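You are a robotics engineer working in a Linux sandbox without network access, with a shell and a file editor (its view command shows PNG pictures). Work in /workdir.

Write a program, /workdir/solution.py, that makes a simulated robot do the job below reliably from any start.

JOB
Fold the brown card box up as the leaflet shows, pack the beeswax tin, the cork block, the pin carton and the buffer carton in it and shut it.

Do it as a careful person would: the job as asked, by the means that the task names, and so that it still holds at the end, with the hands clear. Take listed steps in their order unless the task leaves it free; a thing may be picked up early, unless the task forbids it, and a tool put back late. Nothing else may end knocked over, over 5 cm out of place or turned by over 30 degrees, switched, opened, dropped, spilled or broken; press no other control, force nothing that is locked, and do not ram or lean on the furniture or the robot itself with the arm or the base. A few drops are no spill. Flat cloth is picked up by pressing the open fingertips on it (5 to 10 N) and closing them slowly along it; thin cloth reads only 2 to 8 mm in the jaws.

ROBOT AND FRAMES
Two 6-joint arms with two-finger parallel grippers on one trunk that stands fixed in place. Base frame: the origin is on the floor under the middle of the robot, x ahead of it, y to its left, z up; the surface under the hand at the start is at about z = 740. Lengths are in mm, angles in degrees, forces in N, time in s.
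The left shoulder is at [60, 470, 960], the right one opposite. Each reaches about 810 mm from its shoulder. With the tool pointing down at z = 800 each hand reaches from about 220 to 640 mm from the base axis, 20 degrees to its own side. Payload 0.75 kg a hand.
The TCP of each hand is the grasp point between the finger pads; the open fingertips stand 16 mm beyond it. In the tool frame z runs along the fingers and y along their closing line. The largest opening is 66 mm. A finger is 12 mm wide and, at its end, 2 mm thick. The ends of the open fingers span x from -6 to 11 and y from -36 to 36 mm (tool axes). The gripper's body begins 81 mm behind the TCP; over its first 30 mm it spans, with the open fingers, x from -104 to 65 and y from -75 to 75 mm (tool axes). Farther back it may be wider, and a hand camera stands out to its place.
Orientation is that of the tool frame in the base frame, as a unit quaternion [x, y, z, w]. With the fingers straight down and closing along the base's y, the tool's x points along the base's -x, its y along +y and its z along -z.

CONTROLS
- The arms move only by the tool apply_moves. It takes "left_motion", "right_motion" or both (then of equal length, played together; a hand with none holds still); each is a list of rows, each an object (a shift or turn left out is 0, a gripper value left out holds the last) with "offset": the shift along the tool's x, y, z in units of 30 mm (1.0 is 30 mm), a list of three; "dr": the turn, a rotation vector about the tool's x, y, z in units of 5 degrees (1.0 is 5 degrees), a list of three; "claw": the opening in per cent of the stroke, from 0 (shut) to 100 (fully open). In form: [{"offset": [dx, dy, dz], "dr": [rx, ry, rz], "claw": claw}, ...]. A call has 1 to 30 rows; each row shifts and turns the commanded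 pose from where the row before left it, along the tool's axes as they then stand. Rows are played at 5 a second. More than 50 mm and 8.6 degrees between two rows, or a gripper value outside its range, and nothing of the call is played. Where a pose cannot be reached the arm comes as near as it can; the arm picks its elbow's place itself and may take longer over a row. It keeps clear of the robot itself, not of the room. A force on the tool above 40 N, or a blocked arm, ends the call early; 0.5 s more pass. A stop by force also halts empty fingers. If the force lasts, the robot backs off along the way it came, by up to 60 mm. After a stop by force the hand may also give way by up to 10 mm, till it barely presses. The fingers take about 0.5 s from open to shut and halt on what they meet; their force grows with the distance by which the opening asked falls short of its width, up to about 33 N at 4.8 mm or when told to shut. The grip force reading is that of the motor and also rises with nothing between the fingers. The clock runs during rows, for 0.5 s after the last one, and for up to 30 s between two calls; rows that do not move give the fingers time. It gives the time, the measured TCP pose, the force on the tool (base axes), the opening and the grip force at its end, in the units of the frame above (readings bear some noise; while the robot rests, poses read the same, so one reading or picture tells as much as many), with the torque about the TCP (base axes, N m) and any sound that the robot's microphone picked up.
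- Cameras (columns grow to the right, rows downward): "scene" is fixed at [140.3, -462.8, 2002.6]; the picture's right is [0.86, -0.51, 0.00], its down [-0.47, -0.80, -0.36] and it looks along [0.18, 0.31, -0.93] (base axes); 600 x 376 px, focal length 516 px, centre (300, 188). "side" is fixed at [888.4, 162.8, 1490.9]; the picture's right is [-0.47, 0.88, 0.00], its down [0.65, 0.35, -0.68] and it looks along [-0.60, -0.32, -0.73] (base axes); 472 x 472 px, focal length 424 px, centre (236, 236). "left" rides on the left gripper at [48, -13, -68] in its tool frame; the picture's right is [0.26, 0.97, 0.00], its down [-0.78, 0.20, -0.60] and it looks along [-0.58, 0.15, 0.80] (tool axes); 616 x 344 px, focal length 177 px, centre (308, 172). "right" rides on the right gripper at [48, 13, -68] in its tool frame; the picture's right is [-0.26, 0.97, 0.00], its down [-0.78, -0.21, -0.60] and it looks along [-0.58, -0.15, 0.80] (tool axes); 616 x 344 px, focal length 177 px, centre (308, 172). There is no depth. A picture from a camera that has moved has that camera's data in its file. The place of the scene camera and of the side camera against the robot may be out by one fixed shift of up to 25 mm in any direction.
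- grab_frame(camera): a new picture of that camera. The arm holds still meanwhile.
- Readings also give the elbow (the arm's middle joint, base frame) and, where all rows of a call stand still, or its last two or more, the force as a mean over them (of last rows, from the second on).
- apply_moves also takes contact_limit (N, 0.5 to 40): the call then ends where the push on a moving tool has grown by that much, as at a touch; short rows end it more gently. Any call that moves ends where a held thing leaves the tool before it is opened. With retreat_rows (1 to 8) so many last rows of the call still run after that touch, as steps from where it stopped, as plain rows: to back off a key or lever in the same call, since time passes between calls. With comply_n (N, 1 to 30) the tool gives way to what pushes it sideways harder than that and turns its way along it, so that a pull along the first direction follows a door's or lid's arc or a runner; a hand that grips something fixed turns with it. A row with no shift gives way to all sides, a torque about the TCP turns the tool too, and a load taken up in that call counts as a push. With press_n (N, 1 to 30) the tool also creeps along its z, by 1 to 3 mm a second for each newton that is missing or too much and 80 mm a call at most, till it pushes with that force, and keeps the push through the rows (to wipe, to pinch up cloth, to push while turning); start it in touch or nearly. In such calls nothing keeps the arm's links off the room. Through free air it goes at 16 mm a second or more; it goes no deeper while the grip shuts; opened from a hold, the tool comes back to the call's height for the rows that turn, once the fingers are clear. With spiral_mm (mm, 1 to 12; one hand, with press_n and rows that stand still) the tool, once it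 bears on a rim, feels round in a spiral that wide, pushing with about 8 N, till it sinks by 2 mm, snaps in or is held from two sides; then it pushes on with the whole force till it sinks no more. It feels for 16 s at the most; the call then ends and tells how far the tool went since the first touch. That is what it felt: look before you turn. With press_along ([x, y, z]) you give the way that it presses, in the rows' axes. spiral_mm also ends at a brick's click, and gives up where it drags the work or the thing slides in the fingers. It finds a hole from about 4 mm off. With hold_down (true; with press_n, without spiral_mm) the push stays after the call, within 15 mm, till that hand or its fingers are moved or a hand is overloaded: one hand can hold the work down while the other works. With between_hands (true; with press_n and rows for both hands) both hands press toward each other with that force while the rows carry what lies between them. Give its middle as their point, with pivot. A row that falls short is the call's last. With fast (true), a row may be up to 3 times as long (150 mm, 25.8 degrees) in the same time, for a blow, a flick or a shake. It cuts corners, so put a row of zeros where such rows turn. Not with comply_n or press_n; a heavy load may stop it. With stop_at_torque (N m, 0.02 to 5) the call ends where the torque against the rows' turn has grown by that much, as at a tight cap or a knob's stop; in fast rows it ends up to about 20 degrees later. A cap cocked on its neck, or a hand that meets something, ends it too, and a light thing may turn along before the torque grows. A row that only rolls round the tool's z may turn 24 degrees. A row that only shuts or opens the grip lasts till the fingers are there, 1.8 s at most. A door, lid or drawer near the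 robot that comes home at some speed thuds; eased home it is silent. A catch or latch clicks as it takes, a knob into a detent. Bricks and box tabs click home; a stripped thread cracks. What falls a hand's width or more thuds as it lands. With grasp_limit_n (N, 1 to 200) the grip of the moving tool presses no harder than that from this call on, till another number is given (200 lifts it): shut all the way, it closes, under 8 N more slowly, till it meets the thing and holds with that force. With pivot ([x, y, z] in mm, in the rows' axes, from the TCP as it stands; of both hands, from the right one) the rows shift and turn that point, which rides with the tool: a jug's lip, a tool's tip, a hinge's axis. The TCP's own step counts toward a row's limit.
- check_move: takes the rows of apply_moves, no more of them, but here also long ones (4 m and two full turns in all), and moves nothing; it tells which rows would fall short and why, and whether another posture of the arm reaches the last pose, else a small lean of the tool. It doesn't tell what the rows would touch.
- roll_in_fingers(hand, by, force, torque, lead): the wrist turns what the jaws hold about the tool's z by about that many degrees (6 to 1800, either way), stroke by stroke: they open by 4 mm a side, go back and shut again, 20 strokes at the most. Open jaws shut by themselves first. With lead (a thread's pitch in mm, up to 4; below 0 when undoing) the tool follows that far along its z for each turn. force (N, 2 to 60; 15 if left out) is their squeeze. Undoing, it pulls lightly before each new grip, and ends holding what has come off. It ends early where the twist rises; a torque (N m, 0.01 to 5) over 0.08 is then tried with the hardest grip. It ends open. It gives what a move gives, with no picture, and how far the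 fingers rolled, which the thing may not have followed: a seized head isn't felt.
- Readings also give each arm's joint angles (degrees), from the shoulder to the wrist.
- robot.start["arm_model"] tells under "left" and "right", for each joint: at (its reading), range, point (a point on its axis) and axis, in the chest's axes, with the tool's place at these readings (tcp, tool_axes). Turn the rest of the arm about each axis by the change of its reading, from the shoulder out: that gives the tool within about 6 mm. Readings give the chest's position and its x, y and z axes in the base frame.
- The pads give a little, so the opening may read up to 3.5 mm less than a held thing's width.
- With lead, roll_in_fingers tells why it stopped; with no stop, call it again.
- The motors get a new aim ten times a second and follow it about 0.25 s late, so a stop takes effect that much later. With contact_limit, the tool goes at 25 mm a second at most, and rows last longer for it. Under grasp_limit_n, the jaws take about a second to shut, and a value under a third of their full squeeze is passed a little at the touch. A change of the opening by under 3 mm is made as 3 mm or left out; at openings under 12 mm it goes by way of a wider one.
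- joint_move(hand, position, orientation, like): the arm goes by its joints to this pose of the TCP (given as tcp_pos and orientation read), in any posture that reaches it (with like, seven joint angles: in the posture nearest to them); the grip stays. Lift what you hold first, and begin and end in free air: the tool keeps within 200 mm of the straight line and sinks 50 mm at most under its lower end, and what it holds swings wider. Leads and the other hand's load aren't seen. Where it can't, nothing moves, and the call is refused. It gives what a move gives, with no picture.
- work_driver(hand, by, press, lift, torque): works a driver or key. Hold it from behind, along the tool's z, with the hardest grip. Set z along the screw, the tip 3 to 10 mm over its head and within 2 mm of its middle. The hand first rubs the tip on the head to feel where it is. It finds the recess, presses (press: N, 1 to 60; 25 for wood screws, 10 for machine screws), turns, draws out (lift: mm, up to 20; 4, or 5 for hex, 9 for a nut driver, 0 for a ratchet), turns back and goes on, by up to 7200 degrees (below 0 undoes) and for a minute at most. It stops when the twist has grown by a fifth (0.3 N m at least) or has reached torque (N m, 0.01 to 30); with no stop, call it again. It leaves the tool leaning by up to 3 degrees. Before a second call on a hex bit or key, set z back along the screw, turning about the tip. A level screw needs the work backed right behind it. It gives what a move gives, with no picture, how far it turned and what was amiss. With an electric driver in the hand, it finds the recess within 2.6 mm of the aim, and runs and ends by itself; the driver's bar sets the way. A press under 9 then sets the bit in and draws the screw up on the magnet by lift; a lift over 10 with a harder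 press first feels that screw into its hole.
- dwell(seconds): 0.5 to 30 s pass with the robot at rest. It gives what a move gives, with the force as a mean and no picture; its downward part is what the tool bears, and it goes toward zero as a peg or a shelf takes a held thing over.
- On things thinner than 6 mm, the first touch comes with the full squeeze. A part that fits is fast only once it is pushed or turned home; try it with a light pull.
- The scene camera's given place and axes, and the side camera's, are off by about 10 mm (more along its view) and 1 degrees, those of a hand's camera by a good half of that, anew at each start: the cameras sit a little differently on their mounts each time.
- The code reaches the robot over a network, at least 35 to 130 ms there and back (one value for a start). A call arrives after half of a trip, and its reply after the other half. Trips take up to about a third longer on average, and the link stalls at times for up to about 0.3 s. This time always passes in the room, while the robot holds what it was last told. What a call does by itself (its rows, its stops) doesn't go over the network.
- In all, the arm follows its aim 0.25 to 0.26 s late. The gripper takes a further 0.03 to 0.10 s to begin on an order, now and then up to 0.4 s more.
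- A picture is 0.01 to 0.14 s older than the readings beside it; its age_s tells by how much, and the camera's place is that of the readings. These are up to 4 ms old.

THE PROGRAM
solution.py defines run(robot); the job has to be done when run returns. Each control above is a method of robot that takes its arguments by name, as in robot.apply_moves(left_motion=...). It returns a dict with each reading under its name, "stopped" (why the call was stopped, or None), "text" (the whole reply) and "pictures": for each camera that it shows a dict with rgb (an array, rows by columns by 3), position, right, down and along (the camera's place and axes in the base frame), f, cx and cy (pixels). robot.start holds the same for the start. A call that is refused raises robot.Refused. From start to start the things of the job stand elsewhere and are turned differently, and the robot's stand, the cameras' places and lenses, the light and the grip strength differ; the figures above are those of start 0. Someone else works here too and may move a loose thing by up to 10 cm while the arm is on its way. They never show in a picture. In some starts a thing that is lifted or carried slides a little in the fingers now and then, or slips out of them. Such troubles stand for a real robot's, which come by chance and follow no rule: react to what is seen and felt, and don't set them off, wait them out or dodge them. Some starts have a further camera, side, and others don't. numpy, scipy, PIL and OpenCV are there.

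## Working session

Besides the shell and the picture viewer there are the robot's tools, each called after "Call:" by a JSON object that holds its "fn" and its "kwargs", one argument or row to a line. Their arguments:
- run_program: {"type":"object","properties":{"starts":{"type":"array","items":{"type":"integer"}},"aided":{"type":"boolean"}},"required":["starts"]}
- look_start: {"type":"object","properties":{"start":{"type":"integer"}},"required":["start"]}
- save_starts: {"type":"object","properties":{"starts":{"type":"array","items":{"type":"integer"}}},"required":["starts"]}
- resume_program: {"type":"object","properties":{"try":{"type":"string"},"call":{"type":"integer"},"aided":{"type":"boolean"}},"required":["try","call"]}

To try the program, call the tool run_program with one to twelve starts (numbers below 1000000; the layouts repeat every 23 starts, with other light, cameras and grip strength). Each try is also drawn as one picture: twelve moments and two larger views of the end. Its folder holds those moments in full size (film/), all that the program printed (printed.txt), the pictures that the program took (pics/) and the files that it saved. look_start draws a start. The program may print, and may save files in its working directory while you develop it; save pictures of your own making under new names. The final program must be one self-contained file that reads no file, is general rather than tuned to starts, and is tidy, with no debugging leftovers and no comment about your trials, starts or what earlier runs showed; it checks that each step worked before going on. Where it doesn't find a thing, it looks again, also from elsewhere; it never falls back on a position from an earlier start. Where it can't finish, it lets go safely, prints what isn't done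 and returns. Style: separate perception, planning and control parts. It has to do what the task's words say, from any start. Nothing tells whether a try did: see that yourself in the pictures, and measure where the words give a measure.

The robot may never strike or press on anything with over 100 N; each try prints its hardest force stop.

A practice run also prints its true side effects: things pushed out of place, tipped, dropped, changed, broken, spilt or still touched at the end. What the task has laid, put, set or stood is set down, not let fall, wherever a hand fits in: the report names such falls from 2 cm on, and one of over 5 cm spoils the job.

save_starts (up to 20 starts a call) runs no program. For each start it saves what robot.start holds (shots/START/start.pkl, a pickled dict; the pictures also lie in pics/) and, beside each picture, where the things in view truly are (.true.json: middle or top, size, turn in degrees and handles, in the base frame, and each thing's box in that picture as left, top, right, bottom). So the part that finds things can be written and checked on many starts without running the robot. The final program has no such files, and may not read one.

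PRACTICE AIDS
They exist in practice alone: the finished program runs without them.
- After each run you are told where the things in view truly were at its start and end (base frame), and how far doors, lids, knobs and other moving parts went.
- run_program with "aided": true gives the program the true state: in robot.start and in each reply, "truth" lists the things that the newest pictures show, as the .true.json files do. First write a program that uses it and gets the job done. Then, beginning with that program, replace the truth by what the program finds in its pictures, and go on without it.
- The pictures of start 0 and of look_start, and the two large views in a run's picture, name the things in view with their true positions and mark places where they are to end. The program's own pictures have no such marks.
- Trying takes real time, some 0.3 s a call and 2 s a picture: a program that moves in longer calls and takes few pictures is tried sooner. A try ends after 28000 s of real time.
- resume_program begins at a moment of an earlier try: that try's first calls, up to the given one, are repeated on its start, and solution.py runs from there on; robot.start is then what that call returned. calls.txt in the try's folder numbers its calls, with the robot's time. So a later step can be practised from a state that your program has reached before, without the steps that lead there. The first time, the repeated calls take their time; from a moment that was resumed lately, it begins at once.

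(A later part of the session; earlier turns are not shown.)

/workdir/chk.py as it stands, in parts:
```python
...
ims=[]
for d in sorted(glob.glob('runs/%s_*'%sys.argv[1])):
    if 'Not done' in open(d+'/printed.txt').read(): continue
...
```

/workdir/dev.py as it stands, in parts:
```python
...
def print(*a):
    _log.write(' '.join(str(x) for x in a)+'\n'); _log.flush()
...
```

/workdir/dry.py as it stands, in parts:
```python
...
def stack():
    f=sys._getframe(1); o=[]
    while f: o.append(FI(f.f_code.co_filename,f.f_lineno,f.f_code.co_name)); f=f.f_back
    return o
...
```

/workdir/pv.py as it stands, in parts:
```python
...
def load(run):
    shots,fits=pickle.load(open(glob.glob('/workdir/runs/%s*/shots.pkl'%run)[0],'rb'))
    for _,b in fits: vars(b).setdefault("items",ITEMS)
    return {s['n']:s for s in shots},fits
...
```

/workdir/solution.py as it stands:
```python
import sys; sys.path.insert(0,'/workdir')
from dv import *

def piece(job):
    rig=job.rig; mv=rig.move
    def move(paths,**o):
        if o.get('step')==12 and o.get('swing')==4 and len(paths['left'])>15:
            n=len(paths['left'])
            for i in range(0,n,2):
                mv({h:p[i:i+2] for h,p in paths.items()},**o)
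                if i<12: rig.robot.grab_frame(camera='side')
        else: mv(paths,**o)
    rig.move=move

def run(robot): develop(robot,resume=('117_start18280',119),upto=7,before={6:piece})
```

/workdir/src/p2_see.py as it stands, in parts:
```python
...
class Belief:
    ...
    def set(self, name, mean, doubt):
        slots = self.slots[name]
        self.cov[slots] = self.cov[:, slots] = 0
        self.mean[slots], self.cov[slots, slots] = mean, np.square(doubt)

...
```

Call:
{"fn": "resume_program", "kwargs": {
  "try": "117_start18280",
  "call": 119,
  "aided": true
}}

```text
start 18280: the program ran to its end; ended at 407 s after 31 calls; force stops 0; side effects: none; picture: runs/118_start18280/film.png
truly, at the start (base frame, mm): brown card box middle [319.0, -54.0, 741.0], turned -85.0 degrees; beeswax tin middle [325.0, 183.0, 758.0], turned 134.0 degrees; brown card box inside top [321.0, -54.0, 743.0], turned -85.0 degrees; cork block middle [385.0, 240.0, 758.0], turned 142.0 degrees; pin carton middle [312.0, -390.0, 758.0], turned 54.0 degrees; buffer carton middle [384.0, -433.0, 758.0], turned 65.0 degrees; brown card box left side middle [308.0, 74.0, 741.0], turned to 0.0 degrees (shut 90.0, open 0.0); brown card box left front ear middle [223.0, 67.0, 741.0], turned to -0.0 degrees (shut 90.0, open 0.0); brown card box front wall middle [236.0, -61.0, 741.0], turned to -0.0 degrees (shut 90.0, open 0.0); brown card box right back ear middle [412.0, -174.0, 741.0], turned to 0.0 degrees (shut 90.0, open 0.0); brown card box wall top middle [211.0, -63.0, 741.0], turned to -0.0 degrees (shut 90.0, open 0.0); brown card box right side middle [330.0, -182.0, 741.0], turned to 0.0 degrees (shut 90.0, open 0.0); brown card box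 left back ear middle [391.0, 80.0, 741.0], turned to 0.0 degrees (shut 90.0, open 0.0); brown card box inner wall middle [187.0, -65.0, 741.0], turned to -0.0 degrees (shut 90.0, open 0.0); spare goods board middle [354.0, -415.0, 744.0], turned 59.0 degrees; brown card box back wall middle [402.0, -47.0, 741.0], turned to -0.0 degrees (shut 90.0, open 0.0)
truly, at the end (base frame, mm): brown card box middle [350.0, -37.0, 749.0], turned -85.0 degrees; beeswax tin middle [325.0, 183.0, 758.0], turned 134.0 degrees; brown card box inside top [351.0, -37.0, 750.0], turned -85.0 degrees; cork block middle [385.0, 240.0, 758.0], turned 142.0 degrees; pin carton middle [312.0, -390.0, 758.0], turned 54.0 degrees; buffer carton middle [384.0, -433.0, 758.0], turned 65.0 degrees; brown card box left back ear middle [418.0, 83.0, 780.0], turned to -15.8 degrees (shut 90.0, open 0.0); brown card box right side middle [356.0, -143.0, 770.0], turned to 90.5 degrees (shut 90.0, open 0.0); brown card box right back ear middle [436.0, -147.0, 780.0], turned to -25.7 degrees (shut 90.0, open 0.0); brown card box left side middle [338.0, 69.0, 770.0], turned to 88.5 degrees (shut 90.0, open 0.0); brown card box right front ear middle [295.0, -121.0, 763.0], turned to 87.4 degrees (shut 90.0, open 0.0); brown card box left front ear middle [281.0, 37.0, 764.0], turned to 87.3 degrees (shut 90.0, open 0.0); finish goods board middle [360.0, 216.0, 744.0], turned 134.0 degrees; brown card box left lid wing middle [502.0, 94.0, 747.0], turned to 0.2 degrees (shut 90.0, open 0.0); brown card box back wall middle [432.0, -30.0, 754.0], turned to -13.1 degrees (shut 90.0, open 0.0); brown card box inner wall middle [237.0, -47.0, 790.0], turned to 1.3 degrees (shut 90.0, open 0.0)
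truly, parts that move: brown card box left side turns from 90 (shut) to 0 (open) degrees: 0 at the start, 0 to 147.6 on the way, 88.5 at the end; brown card box left front ear turns from 90 (shut) to 0 (open) degrees: -0 at the start, -32.9 to 146.6 on the way, 87.3 at the end; brown card box front wall turns from 90 (shut) to 0 (open) degrees: -0 at the start, -0 to 87.4 on the way, 48.9 at the end; brown card box right back ear turns from 90 (shut) to 0 (open) degrees: 0 at the start, -49.2 to 0.1 on the way, -25.7 at the end; brown card box wall top turns from 90 (shut) to 0 (open) degrees: -0 at the start, -0 to 3.9 on the way, 1.3 at the end; brown card box right side turns from 90 (shut) to 0 (open) degrees: 0 at the start, 0 to 151.6 on the way, 90.5 at the end; brown card box left back ear turns from 90 (shut) to 0 (open) degrees: 0 at the start, -32.9 to 0.1 on the way, -15.8 at the end; brown card box inner wall turns from 90 (shut) to 0 (open) degrees: -0 at the start, -0 to 1.8 on the way, 1.3 at the end
```

```bash
cd /workdir && grep -v 'pic ' runs/118_start18280/log.txt | cut -c1-220; python3 - <<'E'
import cv2,numpy as np,glob
P=sorted(glob.glob('/workdir/runs/118_start18280/pics/*_side.png'))[-6:]
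ims=[cv2.resize(cv2.imread(p),None,fx=1.3,fy=1.3)[50:480] for p in P]
cv2.imwrite('/workdir/v/a.png',np.vstack([np.hstack(ims[:3]),np.hstack(ims[3:])]))
E
```

```text
== 6 fold the front wall up @ 119 t=331 real=0 
#120 approach:37 L(-18.3,110.4,106.9) e(-0.3,-0.5,-0.2) P(4,-3,0) w36.1 R(-18.7,-109.7,105.3) e(-0.7,1.2,-1.7) P(4,2,0) w36.1  | box=338,-38,5 LS=85 RS=86 LFE=87 RFE=87 LBE=-16 RBE=-26 beeswax=325,183,758/y134 cork=385,2
  gl 143 0.60 406 base (341,-42,4) off(2.7,-4.0,-1.1) LS=86(+1) RS=87(+1) LFE=87(-0) RFE=87(-0) LBE=-17(-1) RBE=-26(-0) 
#123 pinch:50 L(-17.6,110.8,55.8) e(0.4,-0.0,-1.2) P(0,0,-1) w36.1 R(-18.6,-110.4,57.8) e(-0.6,0.4,0.7) P(0,-1,-1) w36.1  |  
#124 pinch:51 L(-17.9,111.4,21.2) e(0.1,0.5,-0.8) P(3,-3,-1) w36.1 R(-17.1,-111.3,20.4) e(0.9,-0.5,-1.6) P(3,1,-2) w36.1  |  
#125 take_hold:55 L(-18.0,109.5,21.8) e(0.0,-1.4,-0.3) P(3,-3,-3) w1.9 R(-17.7,-111.1,19.8) e(0.3,-0.2,-2.2) P(3,3,-4) w1.9  | box=338,-39,5 LS=77 RS=78 
#126 tip_up:240 L(-17.7,109.2,31.5) e(-1.6,-1.2,0.1) P(-3,5,1) w1.9 R(-16.7,-111.3,29.6) e(-0.6,-0.1,-1.8) P(-4,-3,3) w1.9  | box=341,-39,5/t9 FW=5 WT=2 BW=-10 
#128 tip_up:240 L(13.5,106.2,38.7) e(-1.3,-1.8,0.5) P(0,1,2) w1.9 R(12.6,-114.2,36.7) e(-2.2,-0.5,-1.4) P(-3,-1,1) w1.9  | box=374,-39,4/t18 FW=13 BW=-21 
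#130 tip_up:240 L(41.6,104.6,43.9) e(-3.2,-0.9,0.5) P(-1,3,0) w1.9 R(41.4,-115.9,42.3) e(-3.4,0.3,-1.1) P(-2,-4,1) w1.9  | box=398,-39,5/t26 FW=20 WT=4 BW=-34 
#132 tip_up:240 L(72.0,102.8,48.3) e(-2.0,-0.3,0.7) P(-2,3,2) w1.9 R(71.3,-117.7,47.1) e(-2.7,0.9,-0.5) P(-2,-2,-1) w1.9  | box=424,-38,4/t35 FW=30 BW=-49 
#134 tip_up:240 L(78.8,101.3,52.1) e(-0.4,-0.9,1.6) P(-2,3,0) w1.9 R(79.2,-118.9,50.8) e(-0.0,0.6,0.2) P(-2,-3,1) w1.9  | box=426,-40,5/t45 FW=39 IW=2 BW=-24 
#136 tip_up:240 L(78.8,100.9,54.3) e(-0.2,-0.8,2.1) P(-1,3,-1) w1.9 R(79.5,-119.1,53.6) e(0.5,0.9,1.4) P(-3,-3,1) w1.9  | box=418,-41,5/t54 FW=49 
#138 tip_up:240 L(78.5,99.7,55.3) e(-0.1,-1.5,2.8) P(0,0,-3) w1.9 R(77.7,-119.8,53.7) e(-0.9,0.7,1.1) P(1,-1,0) w1.9  | box=409,-41,4/t64 FW=58 
#139 tip_up:240 L(77.2,99.9,52.4) e(-1.1,-0.7,0.8) P(-1,1,-2) w1.9 R(77.2,-120.1,50.2) e(-1.0,1.0,-1.4) P(0,0,-3) w1.9  | box=398,-43,5/t73 FW=71 WT=2 
#140 tip_up:240 L(72.2,99.2,50.5) e(-1.0,-1.3,1.2) P(0,1,-2) w1.9 R(73.1,-120.9,48.6) e(-0.1,0.3,-0.6) P(1,-1,-4) w1.9  | box=381,-44,5/t82 FW=81 
#141 tip_up:240 L(69.1,98.9,47.3) e(-0.5,-1.6,2.6) P(2,-3,-16) w1.9 R(69.9,-121.2,45.9) e(0.3,0.1,1.2) P(2,3,-18) w1.9  | box=372,-44,4/t87 LS=79 LFE=89 RFE=89 FW=87 
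#142 tip_up:242 L(49.6,101.5,47.5) e(4.0,-0.6,2.8) P(-5,4,-5) w1.9 R(47.1,-119.0,46.3) e(1.5,0.7,1.7) P(-4,-3,-5) w1.9  | box=351,-43,3/t87 RS=76 
#143 tip_up:243  | box=347,-43,3/t87 
#144 tip_up:244 L(-1.7,108.8,35.1) e(4.7,-1.2,10.9) P(3,-2,0) w1.9 R(-0.8,-111.4,33.7) e(5.6,0.3,9.4) P(4,2,-1) w1.9  | box=358,-37,5/t15 RS=78 LFE=86 RFE=86 FW=49 
#145 tip_up:244 L(-6.0,109.0,25.1) e(0.5,-1.0,0.9) P(2,-3,-2) w1.9 R(-5.4,-111.7,23.3) e(1.0,0.0,-1.0) P(4,2,-1) w1.9  | box=350,-38,5 BW=-4 
#146 tip_up:246 L(-4.9,105.5,25.4) e(1.5,0.3,0.7) P(2,-3,-1) w1.9 R(-5.4,-106.1,23.5) e(1.0,0.9,-1.2) P(3,3,-1) w1.9  | box=350,-37,5 LS=91 RS=90 LFE=88 
#147 let_go:65 L(-5.1,104.8,95.5) e(1.4,-0.4,0.7) P(0,1,2) w29.6 R(-5.5,-106.2,93.1) e(1.0,0.8,-1.7) P(0,-1,2) w29.6  | box=350,-37,5/t7 LS=88 BW=-13 
#148 hover:119 L(29.9,138.3,176.1) e(0.2,0.0,1.1) P(-3,4,0) w63.8 R(9.9,-141.6,174.4) e(-0.3,-0.5,-0.6) P(-4,-2,0)  |  
  FIT 71 0.50 310 base (352,-41,4) off(2.2,-3.9,-1.0) LS=92(+3) RS=93(+2) LFE=76(-11) RFE=81(-7) LBE=-10(+6) RBE=-17(+9) FW=39(-10) BW=3(+16) LID=-5(-5) 
== 7 bend the wall top @ 150 t=406 real=60 
```

View /workdir/v/a.png

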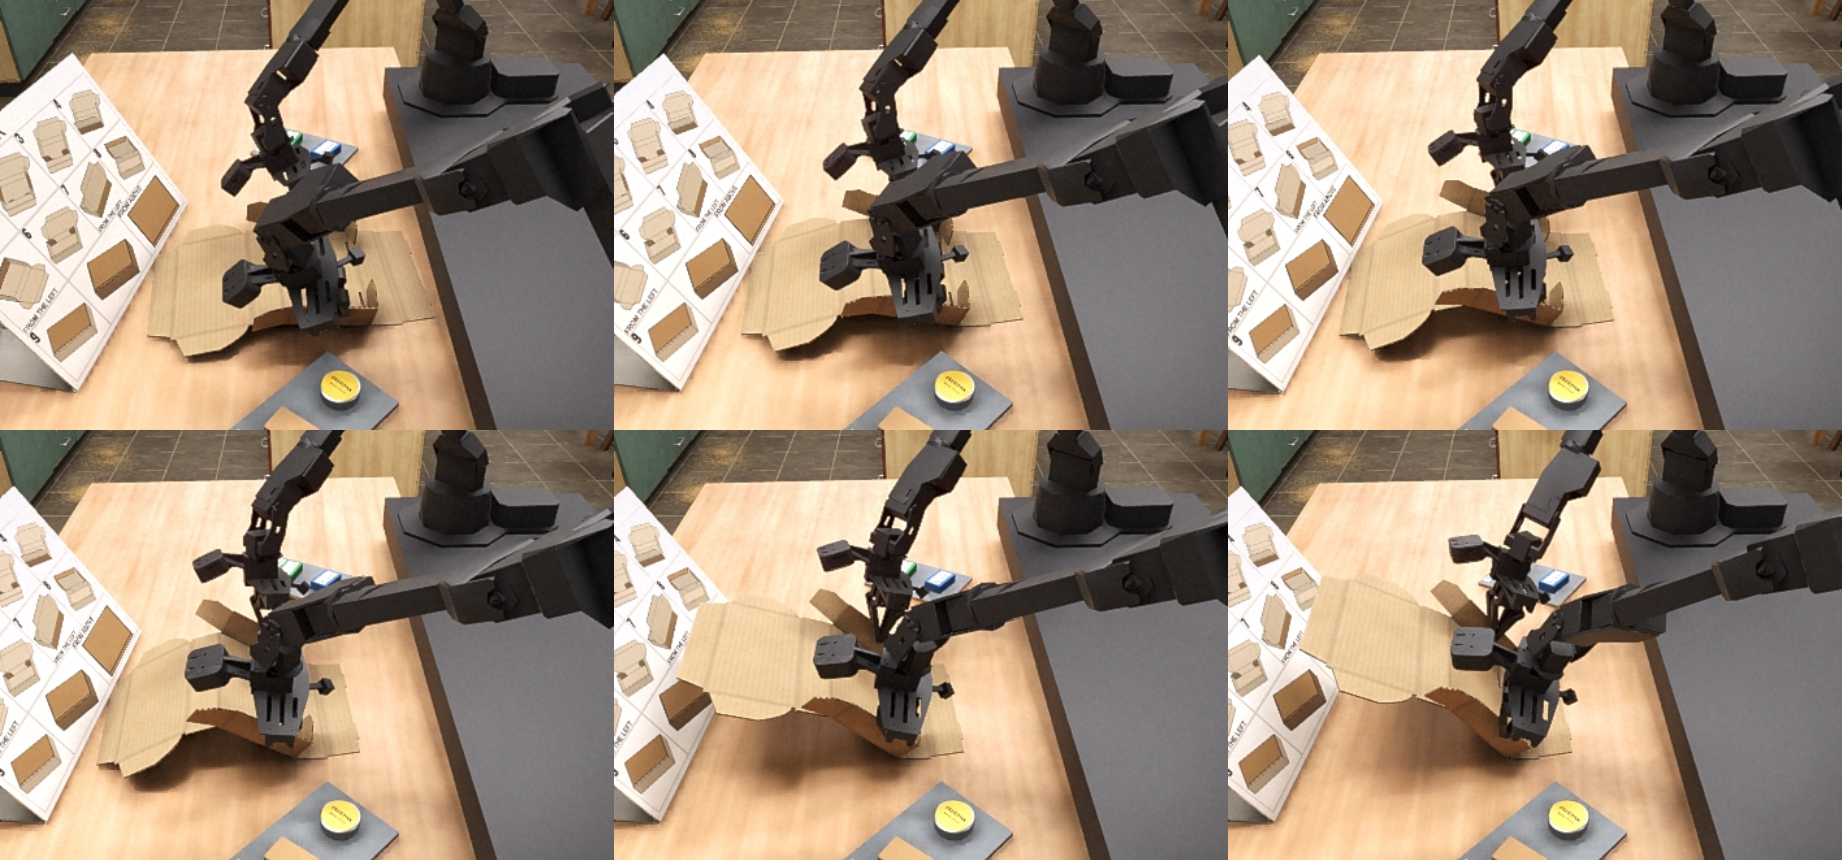

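```bash
cd /workdir && sed -i "s/resume=('117_start18280',119)/resume=('110_start362843',120)/; s/if i<12: rig.robot.grab_frame(camera='side')/if i<12: rig.robot.grab_frame(camera='scene')/" solution.py && cat runs/118_start18280/text.txt | sed -n '/^#126/,/^#127/p' | head -30; cat shots/0/pics/000_scene.true.json 2>/dev/null | head -c 1500; ls shots/0 shots/0/pics | head -20
```

```text
#126 time: 343.8
left_tcp_pos: [317.3, 78.6, 785.4]
left_orientation: [0.018, 0.976, -0.081, -0.202]
left_wrist_force: [3.0, -5.0, -0.7]
left_moment: [-0.01, 0.43, -0.07]
left_grip_width: 1.9
left_grasp_force: 33.2
left_joint angles: [47.0, 43.1, 0.0, 82.0, 25.3, 67.2, 32.4]
left_elbow: [229.2, 287.8, 1138.2]
right_tcp_pos: [336.9, -152.4, 780.0]
right_orientation: [-0.066, 0.976, 0.088, -0.19]
right_wrist_force: [3.7, 3.6, -3.0]
right_moment: [-0.03, 0.15, 0.05]
right_grip_width: 1.9
right_grasp_force: 33.3
right_joint angles: [39.2, 37.9, 0.0, 93.5, 23.5, 63.3, 18.1]
right_elbow: [239.1, -323.9, 1160.0]
left joints allow a turn about the tool's z of: [200.0, -140.0]
right joints allow a turn about the tool's z of: [150.0, -190.0]
chest position: [0.0, 0.0, 959.9]
chest axes: [[1.0, 0.0, 0.0], [0.0, 1.0, 0.0], [0.0, 0.0, 1.0]]
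#127 taken
{"time_s": 0.0, "things": [{"name": "brown card box", "centre": [328.0, -99.0, 741.0], "size": [213.0, 123.0, 3.0], "yaw": -83.0, "tilt": 0, "foot_top_z": [740.0, 743.0], "box": [260, 168, 349, 260]}, {"name": "beeswax tin", "centre": [407.0, 185.0, 758.0], "size": [51.0, 51.0, 18.0], "yaw": -88.0, "tilt": 0, "foot_top_z": [749.0, 767.0], "box": [267, 102, 284, 121]}, {"name": "brown card box inside", "top": [329.0, -99.0, 743.0], "size": [186.0, 86.0], "yaw": -83.0}, {"name": "cork block", "centre": [324.0, 183.0, 758.0], "size": [56.0, 36.0, 18.0], "yaw": -80.0, "tilt": 0, "foot_top_z": [749.0, 767.0], "box": [237, 118, 260, 138]}, {"name": "pin carton", "centre": [322.0, -381.0, 758.0], "size": [56.0, 36.0, 18.0], "yaw": 95.0, "tilt": 0, "foot_top_z": [749.0, 767.0], "box": [353, 294, 378, 323]}, {"name": "buffer carton", "centre": [404.0, -366.0, 758.0], "size": [56.0, 36.0, 18.0], "yaw": 106.0, "tilt": 0, "foot_top_z": [749.0, 767.0], "box": [375, 272, 403, 299]}, {"name": "brown card box right back ear", "centre": [424.0, -216.0, 741.0], "handles": [[442.0, -210.0, 741.0]], "moves": "turns", "axis": [0.11, -0.99, 0.0], "pivot": [400.0, -220.0, 741.0], "now": 0.0, "shut_open": [90.0, 0.0]}, {"name": "brown card box right side", "centre": [342.0, -226.0, 741.0], "moves": "turns", "axis": [-0.99, -0.11, 0.0], "pivot": [340.0, -205.0, 741.0], "now": 0.0, "shut_open": [90.0, 0.0], "box": [311, 231, 357, 272]}, {"name": "spare goods board", "centre": [369.0, -373.0, 744.0], "shots/0:
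pics
start.pkl

shots/0/pics:
000_left.json
000_left.png
000_left.true.json
000_right.json
000_right.png
000_right.true.json
000_scene.json
000_scene.png
000_scene.true.json
000_side.json
000_side.png
000_side.true.json
```

Call:
{"fn": "resume_program", "kwargs": {
  "try": "110_start362843",
  "call": 120,
  "aided": true
}}

```text
start 362843: the program ran to its end; ended at 408 s after 33 calls; force stops 0; side effects: none; picture: runs/119_start362843/film.png
truly, at the start (base frame, mm): brown card box middle [319.0, -54.0, 741.0], turned -85.0 degrees; beeswax tin middle [325.0, 183.0, 758.0], turned 134.0 degrees; brown card box inside top [321.0, -54.0, 743.0], turned -85.0 degrees; cork block middle [385.0, 240.0, 758.0], turned 142.0 degrees; pin carton middle [312.0, -390.0, 758.0], turned 54.0 degrees; buffer carton middle [384.0, -433.0, 758.0], turned 65.0 degrees; spare goods board middle [354.0, -415.0, 744.0], turned 59.0 degrees; brown card box right side middle [330.0, -182.0, 741.0], turned to 0.0 degrees (shut 90.0, open 0.0); brown card box right front ear middle [245.0, -188.0, 741.0], turned to -0.0 degrees (shut 90.0, open 0.0); brown card box right back ear middle [412.0, -174.0, 741.0], turned to 0.0 degrees (shut 90.0, open 0.0); brown card box left side middle [308.0, 74.0, 741.0], turned to 0.0 degrees (shut 90.0, open 0.0); brown card box left back ear middle [391.0, 80.0, 741.0], turned to 0.0 degrees (shut 90.0, open 0.0); brown card box left front ear middle [223.0, 67.0, 741.0], turned to -0.0 degrees (shut 90.0, open 0.0); brown card box back wall middle [402.0, -47.0, 741.0], turned to -0.0 degrees (shut 90.0, open 0.0); brown card box left lid wing middle [473.0, 77.0, 741.0], turned to 0.0 degrees (shut 90.0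, open 0.0); brown card box right lid wing middle [492.0, -158.0, 741.0], turned to 0.0 degrees (shut 90.0, open 0.0)
truly, at the end (base frame, mm): brown card box middle [350.0, -35.0, 748.0], turned -86.0 degrees; beeswax tin middle [325.0, 183.0, 758.0], turned 134.0 degrees; brown card box inside top [351.0, -35.0, 750.0], turned -86.0 degrees; cork block middle [385.0, 240.0, 758.0], turned 142.0 degrees; pin carton middle [312.0, -390.0, 758.0], turned 54.0 degrees; buffer carton middle [384.0, -433.0, 758.0], turned 65.0 degrees; brown card box left back ear middle [420.0, 84.0, 778.0], turned to -12.6 degrees (shut 90.0, open 0.0); brown card box right side middle [356.0, -142.0, 770.0], turned to 88.3 degrees (shut 90.0, open 0.0); brown card box left side middle [339.0, 72.0, 770.0], turned to 87.5 degrees (shut 90.0, open 0.0); brown card box right back ear middle [437.0, -142.0, 778.0], turned to -15.0 degrees (shut 90.0, open 0.0); brown card box right front ear middle [294.0, -119.0, 764.0], turned to 86.9 degrees (shut 90.0, open 0.0); brown card box left front ear middle [282.0, 41.0, 764.0], turned to 87.0 degrees (shut 90.0, open 0.0); finish goods board middle [360.0, 216.0, 744.0], turned 134.0 degrees; brown card box left lid wing middle [504.0, 95.0, 747.0], turned to 0.2 degrees (shut 90.0, open 0.0); brown card box back wall middle [432.0, -28.0, 753.0], turned to -12.2 degrees (shut 90.0, open 0.0); brown card box right lid wing middle [522.0, -140.0, 747.0], turned to 0.1 degrees (shut 90.0, open 0.0)
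truly, parts that move: brown card box right side turns from 90 (shut) to 0 (open) degrees: 0 at the start, 0 to 147.3 on the way, 88.3 at the end; brown card box right front ear turns from 90 (shut) to 0 (open) degrees: -0 at the start, -31.6 to 145.8 on the way, 86.9 at the end; brown card box right back ear turns from 90 (shut) to 0 (open) degrees: 0 at the start, -31.5 to 0.1 on the way, -15 at the end; brown card box left side turns from 90 (shut) to 0 (open) degrees: 0 at the start, 0 to 146 on the way, 87.5 at the end; brown card box left back ear turns from 90 (shut) to 0 (open) degrees: 0 at the start, -27.9 to 0.1 on the way, -12.6 at the end; brown card box left front ear turns from 90 (shut) to 0 (open) degrees: -0 at the start, -27.9 to 146.3 on the way, 87 at the end; brown card box back wall turns from 90 (shut) to 0 (open) degrees: -0 at the start, -47.5 to 0.2 on the way, -12.2 at the end; brown card box left lid wing turns from 90 (shut) to 0 (open) degrees: 0 at the start, 0 to 0.2 on the way, 0.2 at the end
```

```bash
cd /workdir && grep -v 'pic ' runs/119_start362843/log.txt | cut -c1-220 | sed 's/ e([^)]*)//g'
```

```text
== 6 fold the front wall up @ 120 t=331 real=0 
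#121 approach:37 L(-17.2,110.1,106.6) P(3,-3,-1) w37.0 R(-18.8,-109.6,106.0) P(3,2,-0) w35.7  | box=339,-36,5 LS=84 RS=86 LFE=87 RFE=87 LBE=-13 RBE=-15 beeswax=325,183,758/y134 cork=385,
  gl 157 0.63 413 base (342,-39,4) off(2.9,-3.4,-1.4) LS=85(+1) RS=87(+1) LFE=87(-0) RFE=87(-0) LBE=-14(-1) RBE=-16(-1) WT=4(+4) 
#124 pinch:50 L(-18.6,110.2,56.9) P(0,1,-1) w37.0 R(-20.2,-111.9,55.1) P(1,1,-1) w35.7  |  
#125 pinch:50 R(-20.1,-111.9,54.3) P(4,2,-1) w35.7  |  
#126 pinch:50 R(-18.2,-110.9,53.4) P(-1,0,-0) w35.7  |  
#127 pinch:51 L(-18.5,112.4,21.4) P(2,-3,-1) w37.0 R(-17.5,-111.1,22.4) P(4,2,-1) w35.7  |  
#128 take_hold:55 L(-17.9,111.8,20.9) P(4,-5,-3) w1.9 R(-16.9,-110.5,21.9) P(4,3,-4) w1.9  | box=339,-35,4 LS=78 RS=78 
#129 tip_up:240 L(-16.4,111.6,30.3) P(-3,4,2) w1.9 R(-15.3,-110.4,31.6) P(-3,-3,2) w1.9  | box=344,-35,4/t9 FW=6 WT=2 BW=-10 
#131 tip_up:240 L(13.9,109.1,36.8) P(-1,1,2) w1.9 R(13.3,-112.9,38.5) P(-1,-2,1) w1.9  | box=375,-35,4/t18 FW=13 BW=-20 
#133 tip_up:240 L(42.1,107.5,42.3) P(-3,3,1) w1.9 R(41.8,-114.9,44.6) P(-2,-2,2) w1.9  | box=400,-34,4/t25 FW=19 WT=4 BW=-33 
#135 tip_up:240 L(72.5,105.1,47.4) P(-3,2,2) w1.9 R(71.8,-116.7,50.0) P(-2,-1,0) w1.9  | box=427,-34,4/t34 FW=28 BW=-48 
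#137 tip_up:240 L(79.4,104.4,50.7) P(-3,3,2) w1.9 R(78.7,-117.8,53.6) P(-3,-2,-1) w1.9  | box=428,-35,4/t44 FW=37 IW=2 BW=-23 
#139 tip_up:240 L(78.2,104.1,52.7) P(-3,4,1) w1.9 R(78.5,-117.6,55.4) P(-2,-3,0) w1.9  | box=420,-36,5/t53 FW=47 
#141 tip_up:240 L(77.6,103.5,53.5) P(1,-1,-4) w1.9 R(77.1,-117.6,55.5) P(-1,-2,-1) w1.9  | box=411,-37,5/t63 FW=57 
#142 tip_up:240 L(77.1,102.4,51.7) P(2,1,-3) w1.9 R(77.5,-118.9,53.1) P(0,0,-3) w1.9  | box=400,-39,5/t72 FW=69 
#143 tip_up:240 L(72.9,102.6,49.7) P(-1,1,-2) w1.9 R(72.8,-118.9,51.2) P(1,0,-3) w1.9  | box=384,-39,5/t81 FW=79 
#144 tip_up:240 L(69.3,102.0,45.8) P(3,-4,-18) w1.9 R(69.2,-119.5,46.8) P(5,4,-20) w1.9  | box=374,-40,5/t86 LFE=89 RFE=89 FW=87 WT=1 
#145 tip_up:242 L(49.0,104.0,46.2) P(-4,5,-5) w1.9 R(48.1,-117.6,47.5) P(-4,-3,-4) w1.9  |  
#146 tip_up:243  | box=374,-40,5/t87 
#147 tip_up:244 L(-1.9,109.9,33.5) P(4,-4,-0) w1.9 R(-0.1,-111.9,34.8) P(3,4,0) w1.9  | box=360,-35,5/t14 LFE=86 RFE=86 FW=49 
#148 tip_up:244 L(-6.9,111.2,24.6) P(3,-4,-1) w1.9 R(-4.4,-110.5,25.6) P(4,2,-1) w1.9  | box=350,-34,5 BW=-4 
#149 tip_up:246 L(-6.0,106.2,24.6) P(4,-5,-2) w1.9 R(-5.4,-106.1,26.0) P(4,3,-1) w1.9  | box=350,-35,4 LS=91 RS=90 LFE=88 
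#150 let_go:65 L(-6.6,106.2,94.3) P(0,1,2) w29.8 R(-6.0,-106.1,96.8) P(-1,0,2) w29.8  | box=350,-35,4/t6 LS=88 RS=88 BW=-12 
#151 hover:119 L(28.7,137.7,175.6) P(-4,3,-0) R(12.7,-140.1,177.1) P(-4,-2,-0)  |  
  FIT 90 0.54 328 base (353,-39,3) off(3.4,-3.6,-0.6) LS=90(+3) RS=91(+3) LFE=83(-4) RFE=79(-8) LBE=-7(+6) RBE=-8(+7) FW=39(-10) BW=3(+15) LID=-5(-5) 
== 7 bend the wall top @ 153 t=408 real=69 
```

```bash
cd /workdir && grep '== 6' runs/110_start141940/log.txt; python3 - <<'E'
import cv2,numpy as np,glob
P=sorted(glob.glob('/workdir/runs/118_start18280/pics/*_side.png'))[-6:-2]
Q=sorted(glob.glob('/workdir/runs/119_start362843/pics/*_scene.png'))[-6:-2]
print(cv2.imread(Q[0]).shape)
ims=[cv2.resize(cv2.imread(p)[160:340,40:220],None,fx=2.5,fy=2.5,interpolation=cv2.INTER_CUBIC) for p in P]
ims2=[cv2.resize(cv2.imread(p)[100:280,260:440],None,fx=2.5,fy=2.5,interpolation=cv2.INTER_CUBIC) for p in Q]
cv2.imwrite('/workdir/v/a.png',np.vstack([np.hstack(ims),np.hstack(ims2)]))
E
```

```text
== 6 fold the front wall up @ 109 t=314 real=297 
(376, 600, 3)
```

View /workdir/v/a.png

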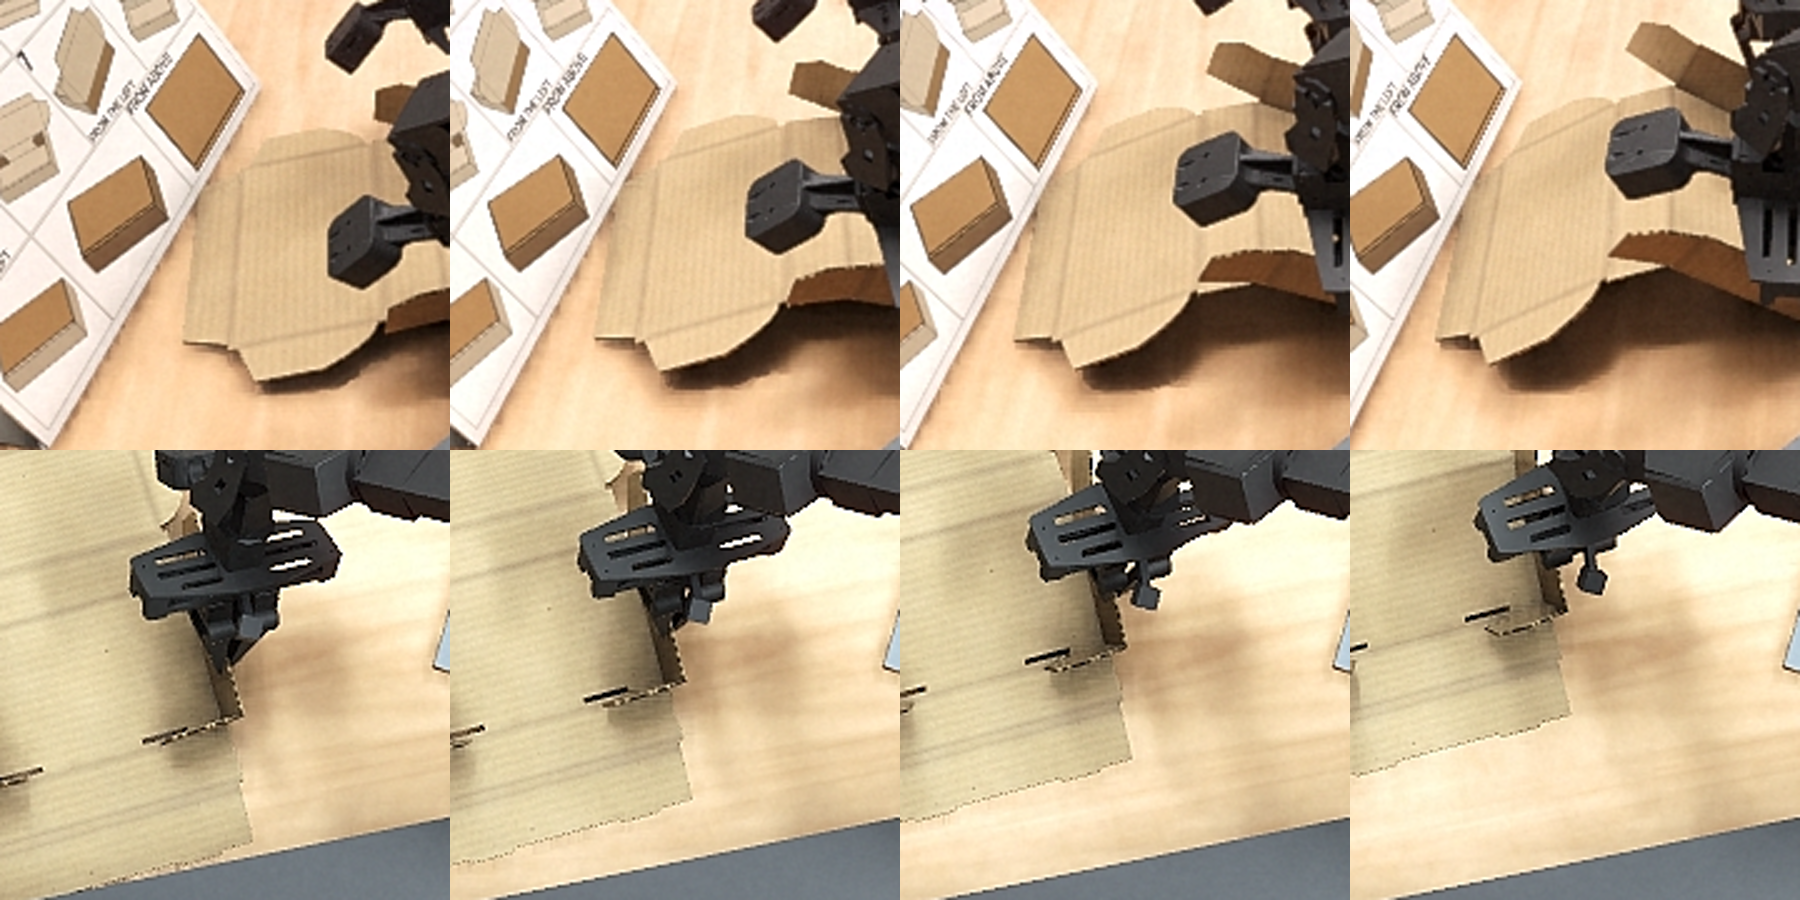

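```bash
cd /workdir && sed -n '/^def obstacles/,/^def \|^class /p' src/p2_see.py; python3 - <<'E'
import json,glob
names=set()
for p in glob.glob('shots/*/pics/000_scene.true.json'):
    names|={t['name'] for t in json.load(open(p))['things']}
print(sorted(names)); print(sorted(int(p.split('/')[1]) for p in glob.glob('shots/*')))
E
cat pv.py | head -60; grep -n "^CUTS\|^PANELS\|^def \|^class " src/p1_model.py
```

```text
def obstacles(view):
    """Points on the rims of what lies on the table besides the card. Glare is as cool in colour, but has no rim."""
    points, colours, free = view.from_above((470, -50), (270, 400), TABLE + BOARD / 2, 3.0)
    red, _, blue = cv2.split(np.log(blur(colours, 0.7) + 10))
    warmth = red - blue
    cool = ((warmth < np.median(warmth[free]) - 0.17) & free).astype(np.uint8)
    rims = cv2.morphologyEx(warmth, cv2.MORPH_GRADIENT, disc(2)) > 0.16
    return points[large_parts(large_parts(cv2.morphologyEx(cool, cv2.MORPH_OPEN, disc(1)), 250) & rims, 30)]


def item_guesses(view, item, centre, half, top):
['beeswax tin', 'brown card box', 'brown card box back wall', 'brown card box front wall', 'brown card box inner wall', 'brown card box inside', 'brown card box left back ear', 'brown card box left front ear', 'brown card box left lid wing', 'brown card box left side', 'brown card box lid', 'brown card box lid flap', 'brown card box right back ear', 'brown card box right front ear', 'brown card box right lid wing', 'brown card box right side', 'brown card box wall top', 'buffer carton', 'cork block', 'finish goods board', 'pin carton', 'spare goods board']
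[0, 1, 2, 3, 4, 5, 6, 7, 8, 9, 10, 11, 12, 13, 14, 15, 16, 17, 18, 19, 20, 21, 22, 700001, 700102, 700203, 700304, 700405, 700506, 700607, 700708, 700809, 700910, 701011, 701112, 701213, 701314, 701415, 701516, 701617, 701718, 701819, 701920]
"""offline perception helpers"""
import sys,glob,pickle,time
sys.path.insert(0,'/workdir/src')
from p2_see import *
np.set_printoptions(precision=1,suppress=True,linewidth=200)
TN={n:'brown card box '+n.replace(' wing',' lid wing').replace('flap','lid flap') for n in CREASES}
def truebox(T):
    b=T['brown card box']; ang={n:T.get(TN[n],{}).get('now',0.) for n in CREASES}
    if b['tilt']>20:
        t=T['brown card box back wall']; y=-unit(vec(*t['axis'][:2],0)); x=np.cross(y,EZ)
        return Box(vec(*t['pivot'][:2],740)-61.5*x,np.degrees(np.arctan2(x[1],x[0])),ang,'lid')
    return Box(vec(*b['centre'][:2],740),b['yaw']+90,ang)
def tippose(p):
    h=p['cam']; R=Rotation.from_quat(p['reading'][h+'_orientation']).as_matrix(); return np.array(p['reading'][h+'_tcp_pos'])+16*R[:,2],R
def draw(match,txt='',sc=1):
    ims=[]
    for view,edges in match.scenes:
        im=cv2.resize(view.rgb[...,::-1],None,fx=sc,fy=sc,interpolation=cv2.INTER_CUBIC)
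        px=view.project(edges.points); ch=((px>-2)&(px<view.size+2)).all(1)&(view.local(edges.points)[:,2]>25); ch[0]=True
        _,_,_,st,seen=profiles(view,edges,4); e=edges.take(ch)
        for p,a,s,ok,c in zip(e.points,e.along,st[:,3:5].max(1),seen[:,4],e.kinds):
            if ok: cv2.line(im,*[tuple(int(x) for x in (view.project(p+k*a*.25)+.5)*sc*16-8) for k in(1,-1)],[(255,0,0),(0,130,0),(255,255,0)][c] if s>0.4 else (0,0,255) if c<2 else (255,0,255),1,cv2.LINE_AA,4)
        cv2.putText(im,txt,(3,14),0,0.45,(0,0,0),3); cv2.putText(im,txt,(3,14),0,0.45,(255,255,255),1); ims.append(im)
    return ims
_m=pickle.load(open('/workdir/shots/0/start.pkl','rb'))
CH={h:Chain(_m['arm_model'][h],np.array(_m['chest position'])) for h in HANDS}
def mkshot(p):
    h=p['cam']
    if h not in HANDS: return Shot(h,p['pic'])
    tip,R=tippose(p); return Shot(h,p['pic'],CH[h],CH[h].inverse(tip,R,np.radians(np.array(p['reading'][h+'_joint angles'])[JOINTS]))[0])
def mont(ims,cols,name='v/a.png'):
    h=max(i.shape[0] for i in ims); w=max(i.shape[1] for i in ims)
    ims=[cv2.copyMakeBorder(i,0,h-i.shape[0],0,w-i.shape[1],0) for i in ims]
    while len(ims)%cols: ims.append(np.zeros_like(ims[0]))
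    cv2.imwrite(name,np.vstack([np.hstack(ims[i:i+cols]) for i in range(0,len(ims),cols)]))
import json
def shot(s):
    S=pickle.load(open('shots/%d/start.pkl'%s,'rb')); T={}
    for f in glob.glob('shots/%d/pics/*.true.json'%s):
        j=json.load(open(f)); j=j if isinstance(j,list) else j.get('things',j)
        for t in j: T[t['name']]=t
    return S,T
def load(run):
    shots,fits=pickle.load(open(glob.glob('/workdir/runs/%s*/shots.pkl'%run)[0],'rb'))
    for _,b in fits: vars(b).setdefault("items",ITEMS)
    return {s['n']:s for s in shots},fits
def sh(s): return Shot(s['cam'],s['pic'],CH.get(s['cam']),s['q'])
def matchof(b,shots,things,reach=4): return Match([s.scene(b,things) for s in shots],reach)
13:class Panel:
23:def make_panels():
52:def make_lines():
72:PANELS = make_panels()
74:CUTS, CREASES = make_lines()
79:def beyond(name):
84:def panel_frames(angles):
95:class Box:
126:def rectangle(length, width):
130:def circle(diameter):
135:class Item:
161:class Chain:
```

```bash
cd /workdir && ls runs/113_start18280/film runs/113_start18280/pics | head -24; cat > leaf.py <<'E'
"""top views (table plane) of the first and last film frames: has the leaflet moved?"""
import sys,glob,cv2,json,numpy as np
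def top(im,j,z=745):
    xs,ys=np.meshgrid(np.arange(900,480,-3.),np.arange(330,-450,-3.),indexing='ij')
    d=np.stack([xs,ys,0*xs+z],-1)-j['position']; a=d@j['along']; s=im.shape[1]/(2*j['cx'])
    return cv2.remap(im,(s*(j['cx']+j['f']*(d@j['right'])/a)).astype('f4'),(s*(j['cy']+j['f']*(d@j['down'])/a)).astype('f4'),cv2.INTER_LINEAR)
ims=[]
for d in sorted((d for r in sys.argv[1:] for d in glob.glob('runs/%s_*'%r)),key=lambda d:int(d.split('start')[1])%23):
    F=sorted(glob.glob(d+'/film/*.png')); j=json.load(open(sorted(glob.glob(d+'/pics/*_scene.json'))[0])); s=int(d.split('start')[1])
    a,b=(top(cv2.imread(f),j) for f in (F[0],F[-1]))
    im=np.dstack([a[...,0],a[...,0],b[...,0]]).copy()
    for x in (600,650): cv2.line(im,(0,(900-x)//3),(300,(900-x)//3),(0,255,0),1)
    cv2.putText(im,'%d L%d'%(s,s%23),(3,135),0,0.45,(0,255,255),1); ims.append(im)
while len(ims)%6: ims.append(0*ims[0])
cv2.imwrite('v/a.png',cv2.resize(np.vstack([np.hstack(ims[i:i+6]) for i in range(0,len(ims),6)]),None,fx=1.2,fy=1.2))
E
python3 leaf.py 111 113
```

```text
runs/113_start18280/film:
00_0s.png
01_28s.png
02_45s.png
03_61s.png
04_79s.png
05_130s.png
06_180s.png
07_217s.png
08_280s.png
09_327s.png
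10_425s.png
11_484s.png

runs/113_start18280/pics:
000_left.json
000_left.png
000_right.json
000_right.png
000_scene.json
000_scene.png
000_side.json
000_side.png
005_left.json
```

View /workdir/v/a.png

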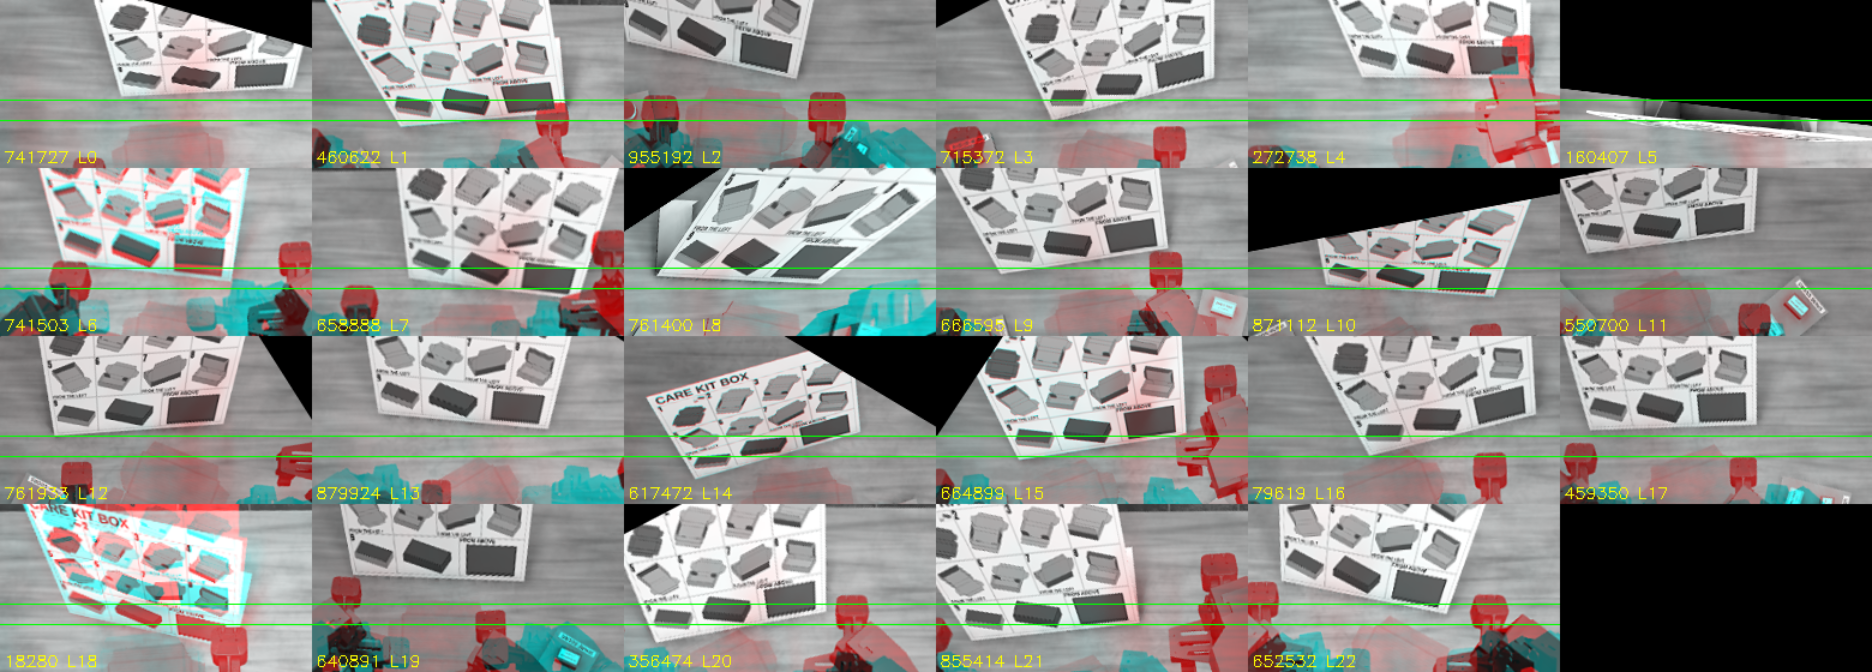

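```bash
cd /workdir && sed -n '/^class Arm/,/^class Rig/p' src/p3_control.py | sed -n '1,200p' | grep -n "def strain" -A14; sed -n '/def first_easy/,/def /p' src/p3_control.py; sed -n '/def solve/,/def /p' src/p3_control.py
```

```text
61:    def strain(self, goal):
62-        """How awkward a pose is: 0 if easy, and over 1 near the end of the arm's reach or of a joint."""
63-        q, miss = self.chain.posture(goal.tip, goal.rot)
64-        margin = np.degrees(np.minimum(q - self.chain.limits[:, 0], self.chain.limits[:, 1] - q).min())
65-        stretch = np.linalg.norm(goal.tip - WRIST * goal.rot[:, 2] - self.chain.points[1])
66-        return miss + max(20 - margin, 0) / 12 + max(stretch - LONGEST_STRETCH + 40, 0) / 40
67-
68-    def wrist_bend(self, goal):
69-        """How far the wrist stays from straight, where it would have to spin, as the hand rises from a pose."""
70-        roll, bend = self.chain.posture(goal.tip, goal.rot)[0][3:5]
71-        return np.degrees(np.hypot(max(bend * np.cos(roll), 0), bend * np.sin(roll)))
72-
73-    def first_easy(self, goals):
74-        """The first of some goals that is within safe reach, or else the last."""
75-        return next((goal for goal in goals if self.strain(goal) < 2.4), goals[-1])
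    def first_easy(self, goals):
        """The first of some goals that is within safe reach, or else the last."""
        return next((goal for goal in goals if self.strain(goal) < 2.4), goals[-1])

    def steps(self, goal, step, swing):
```

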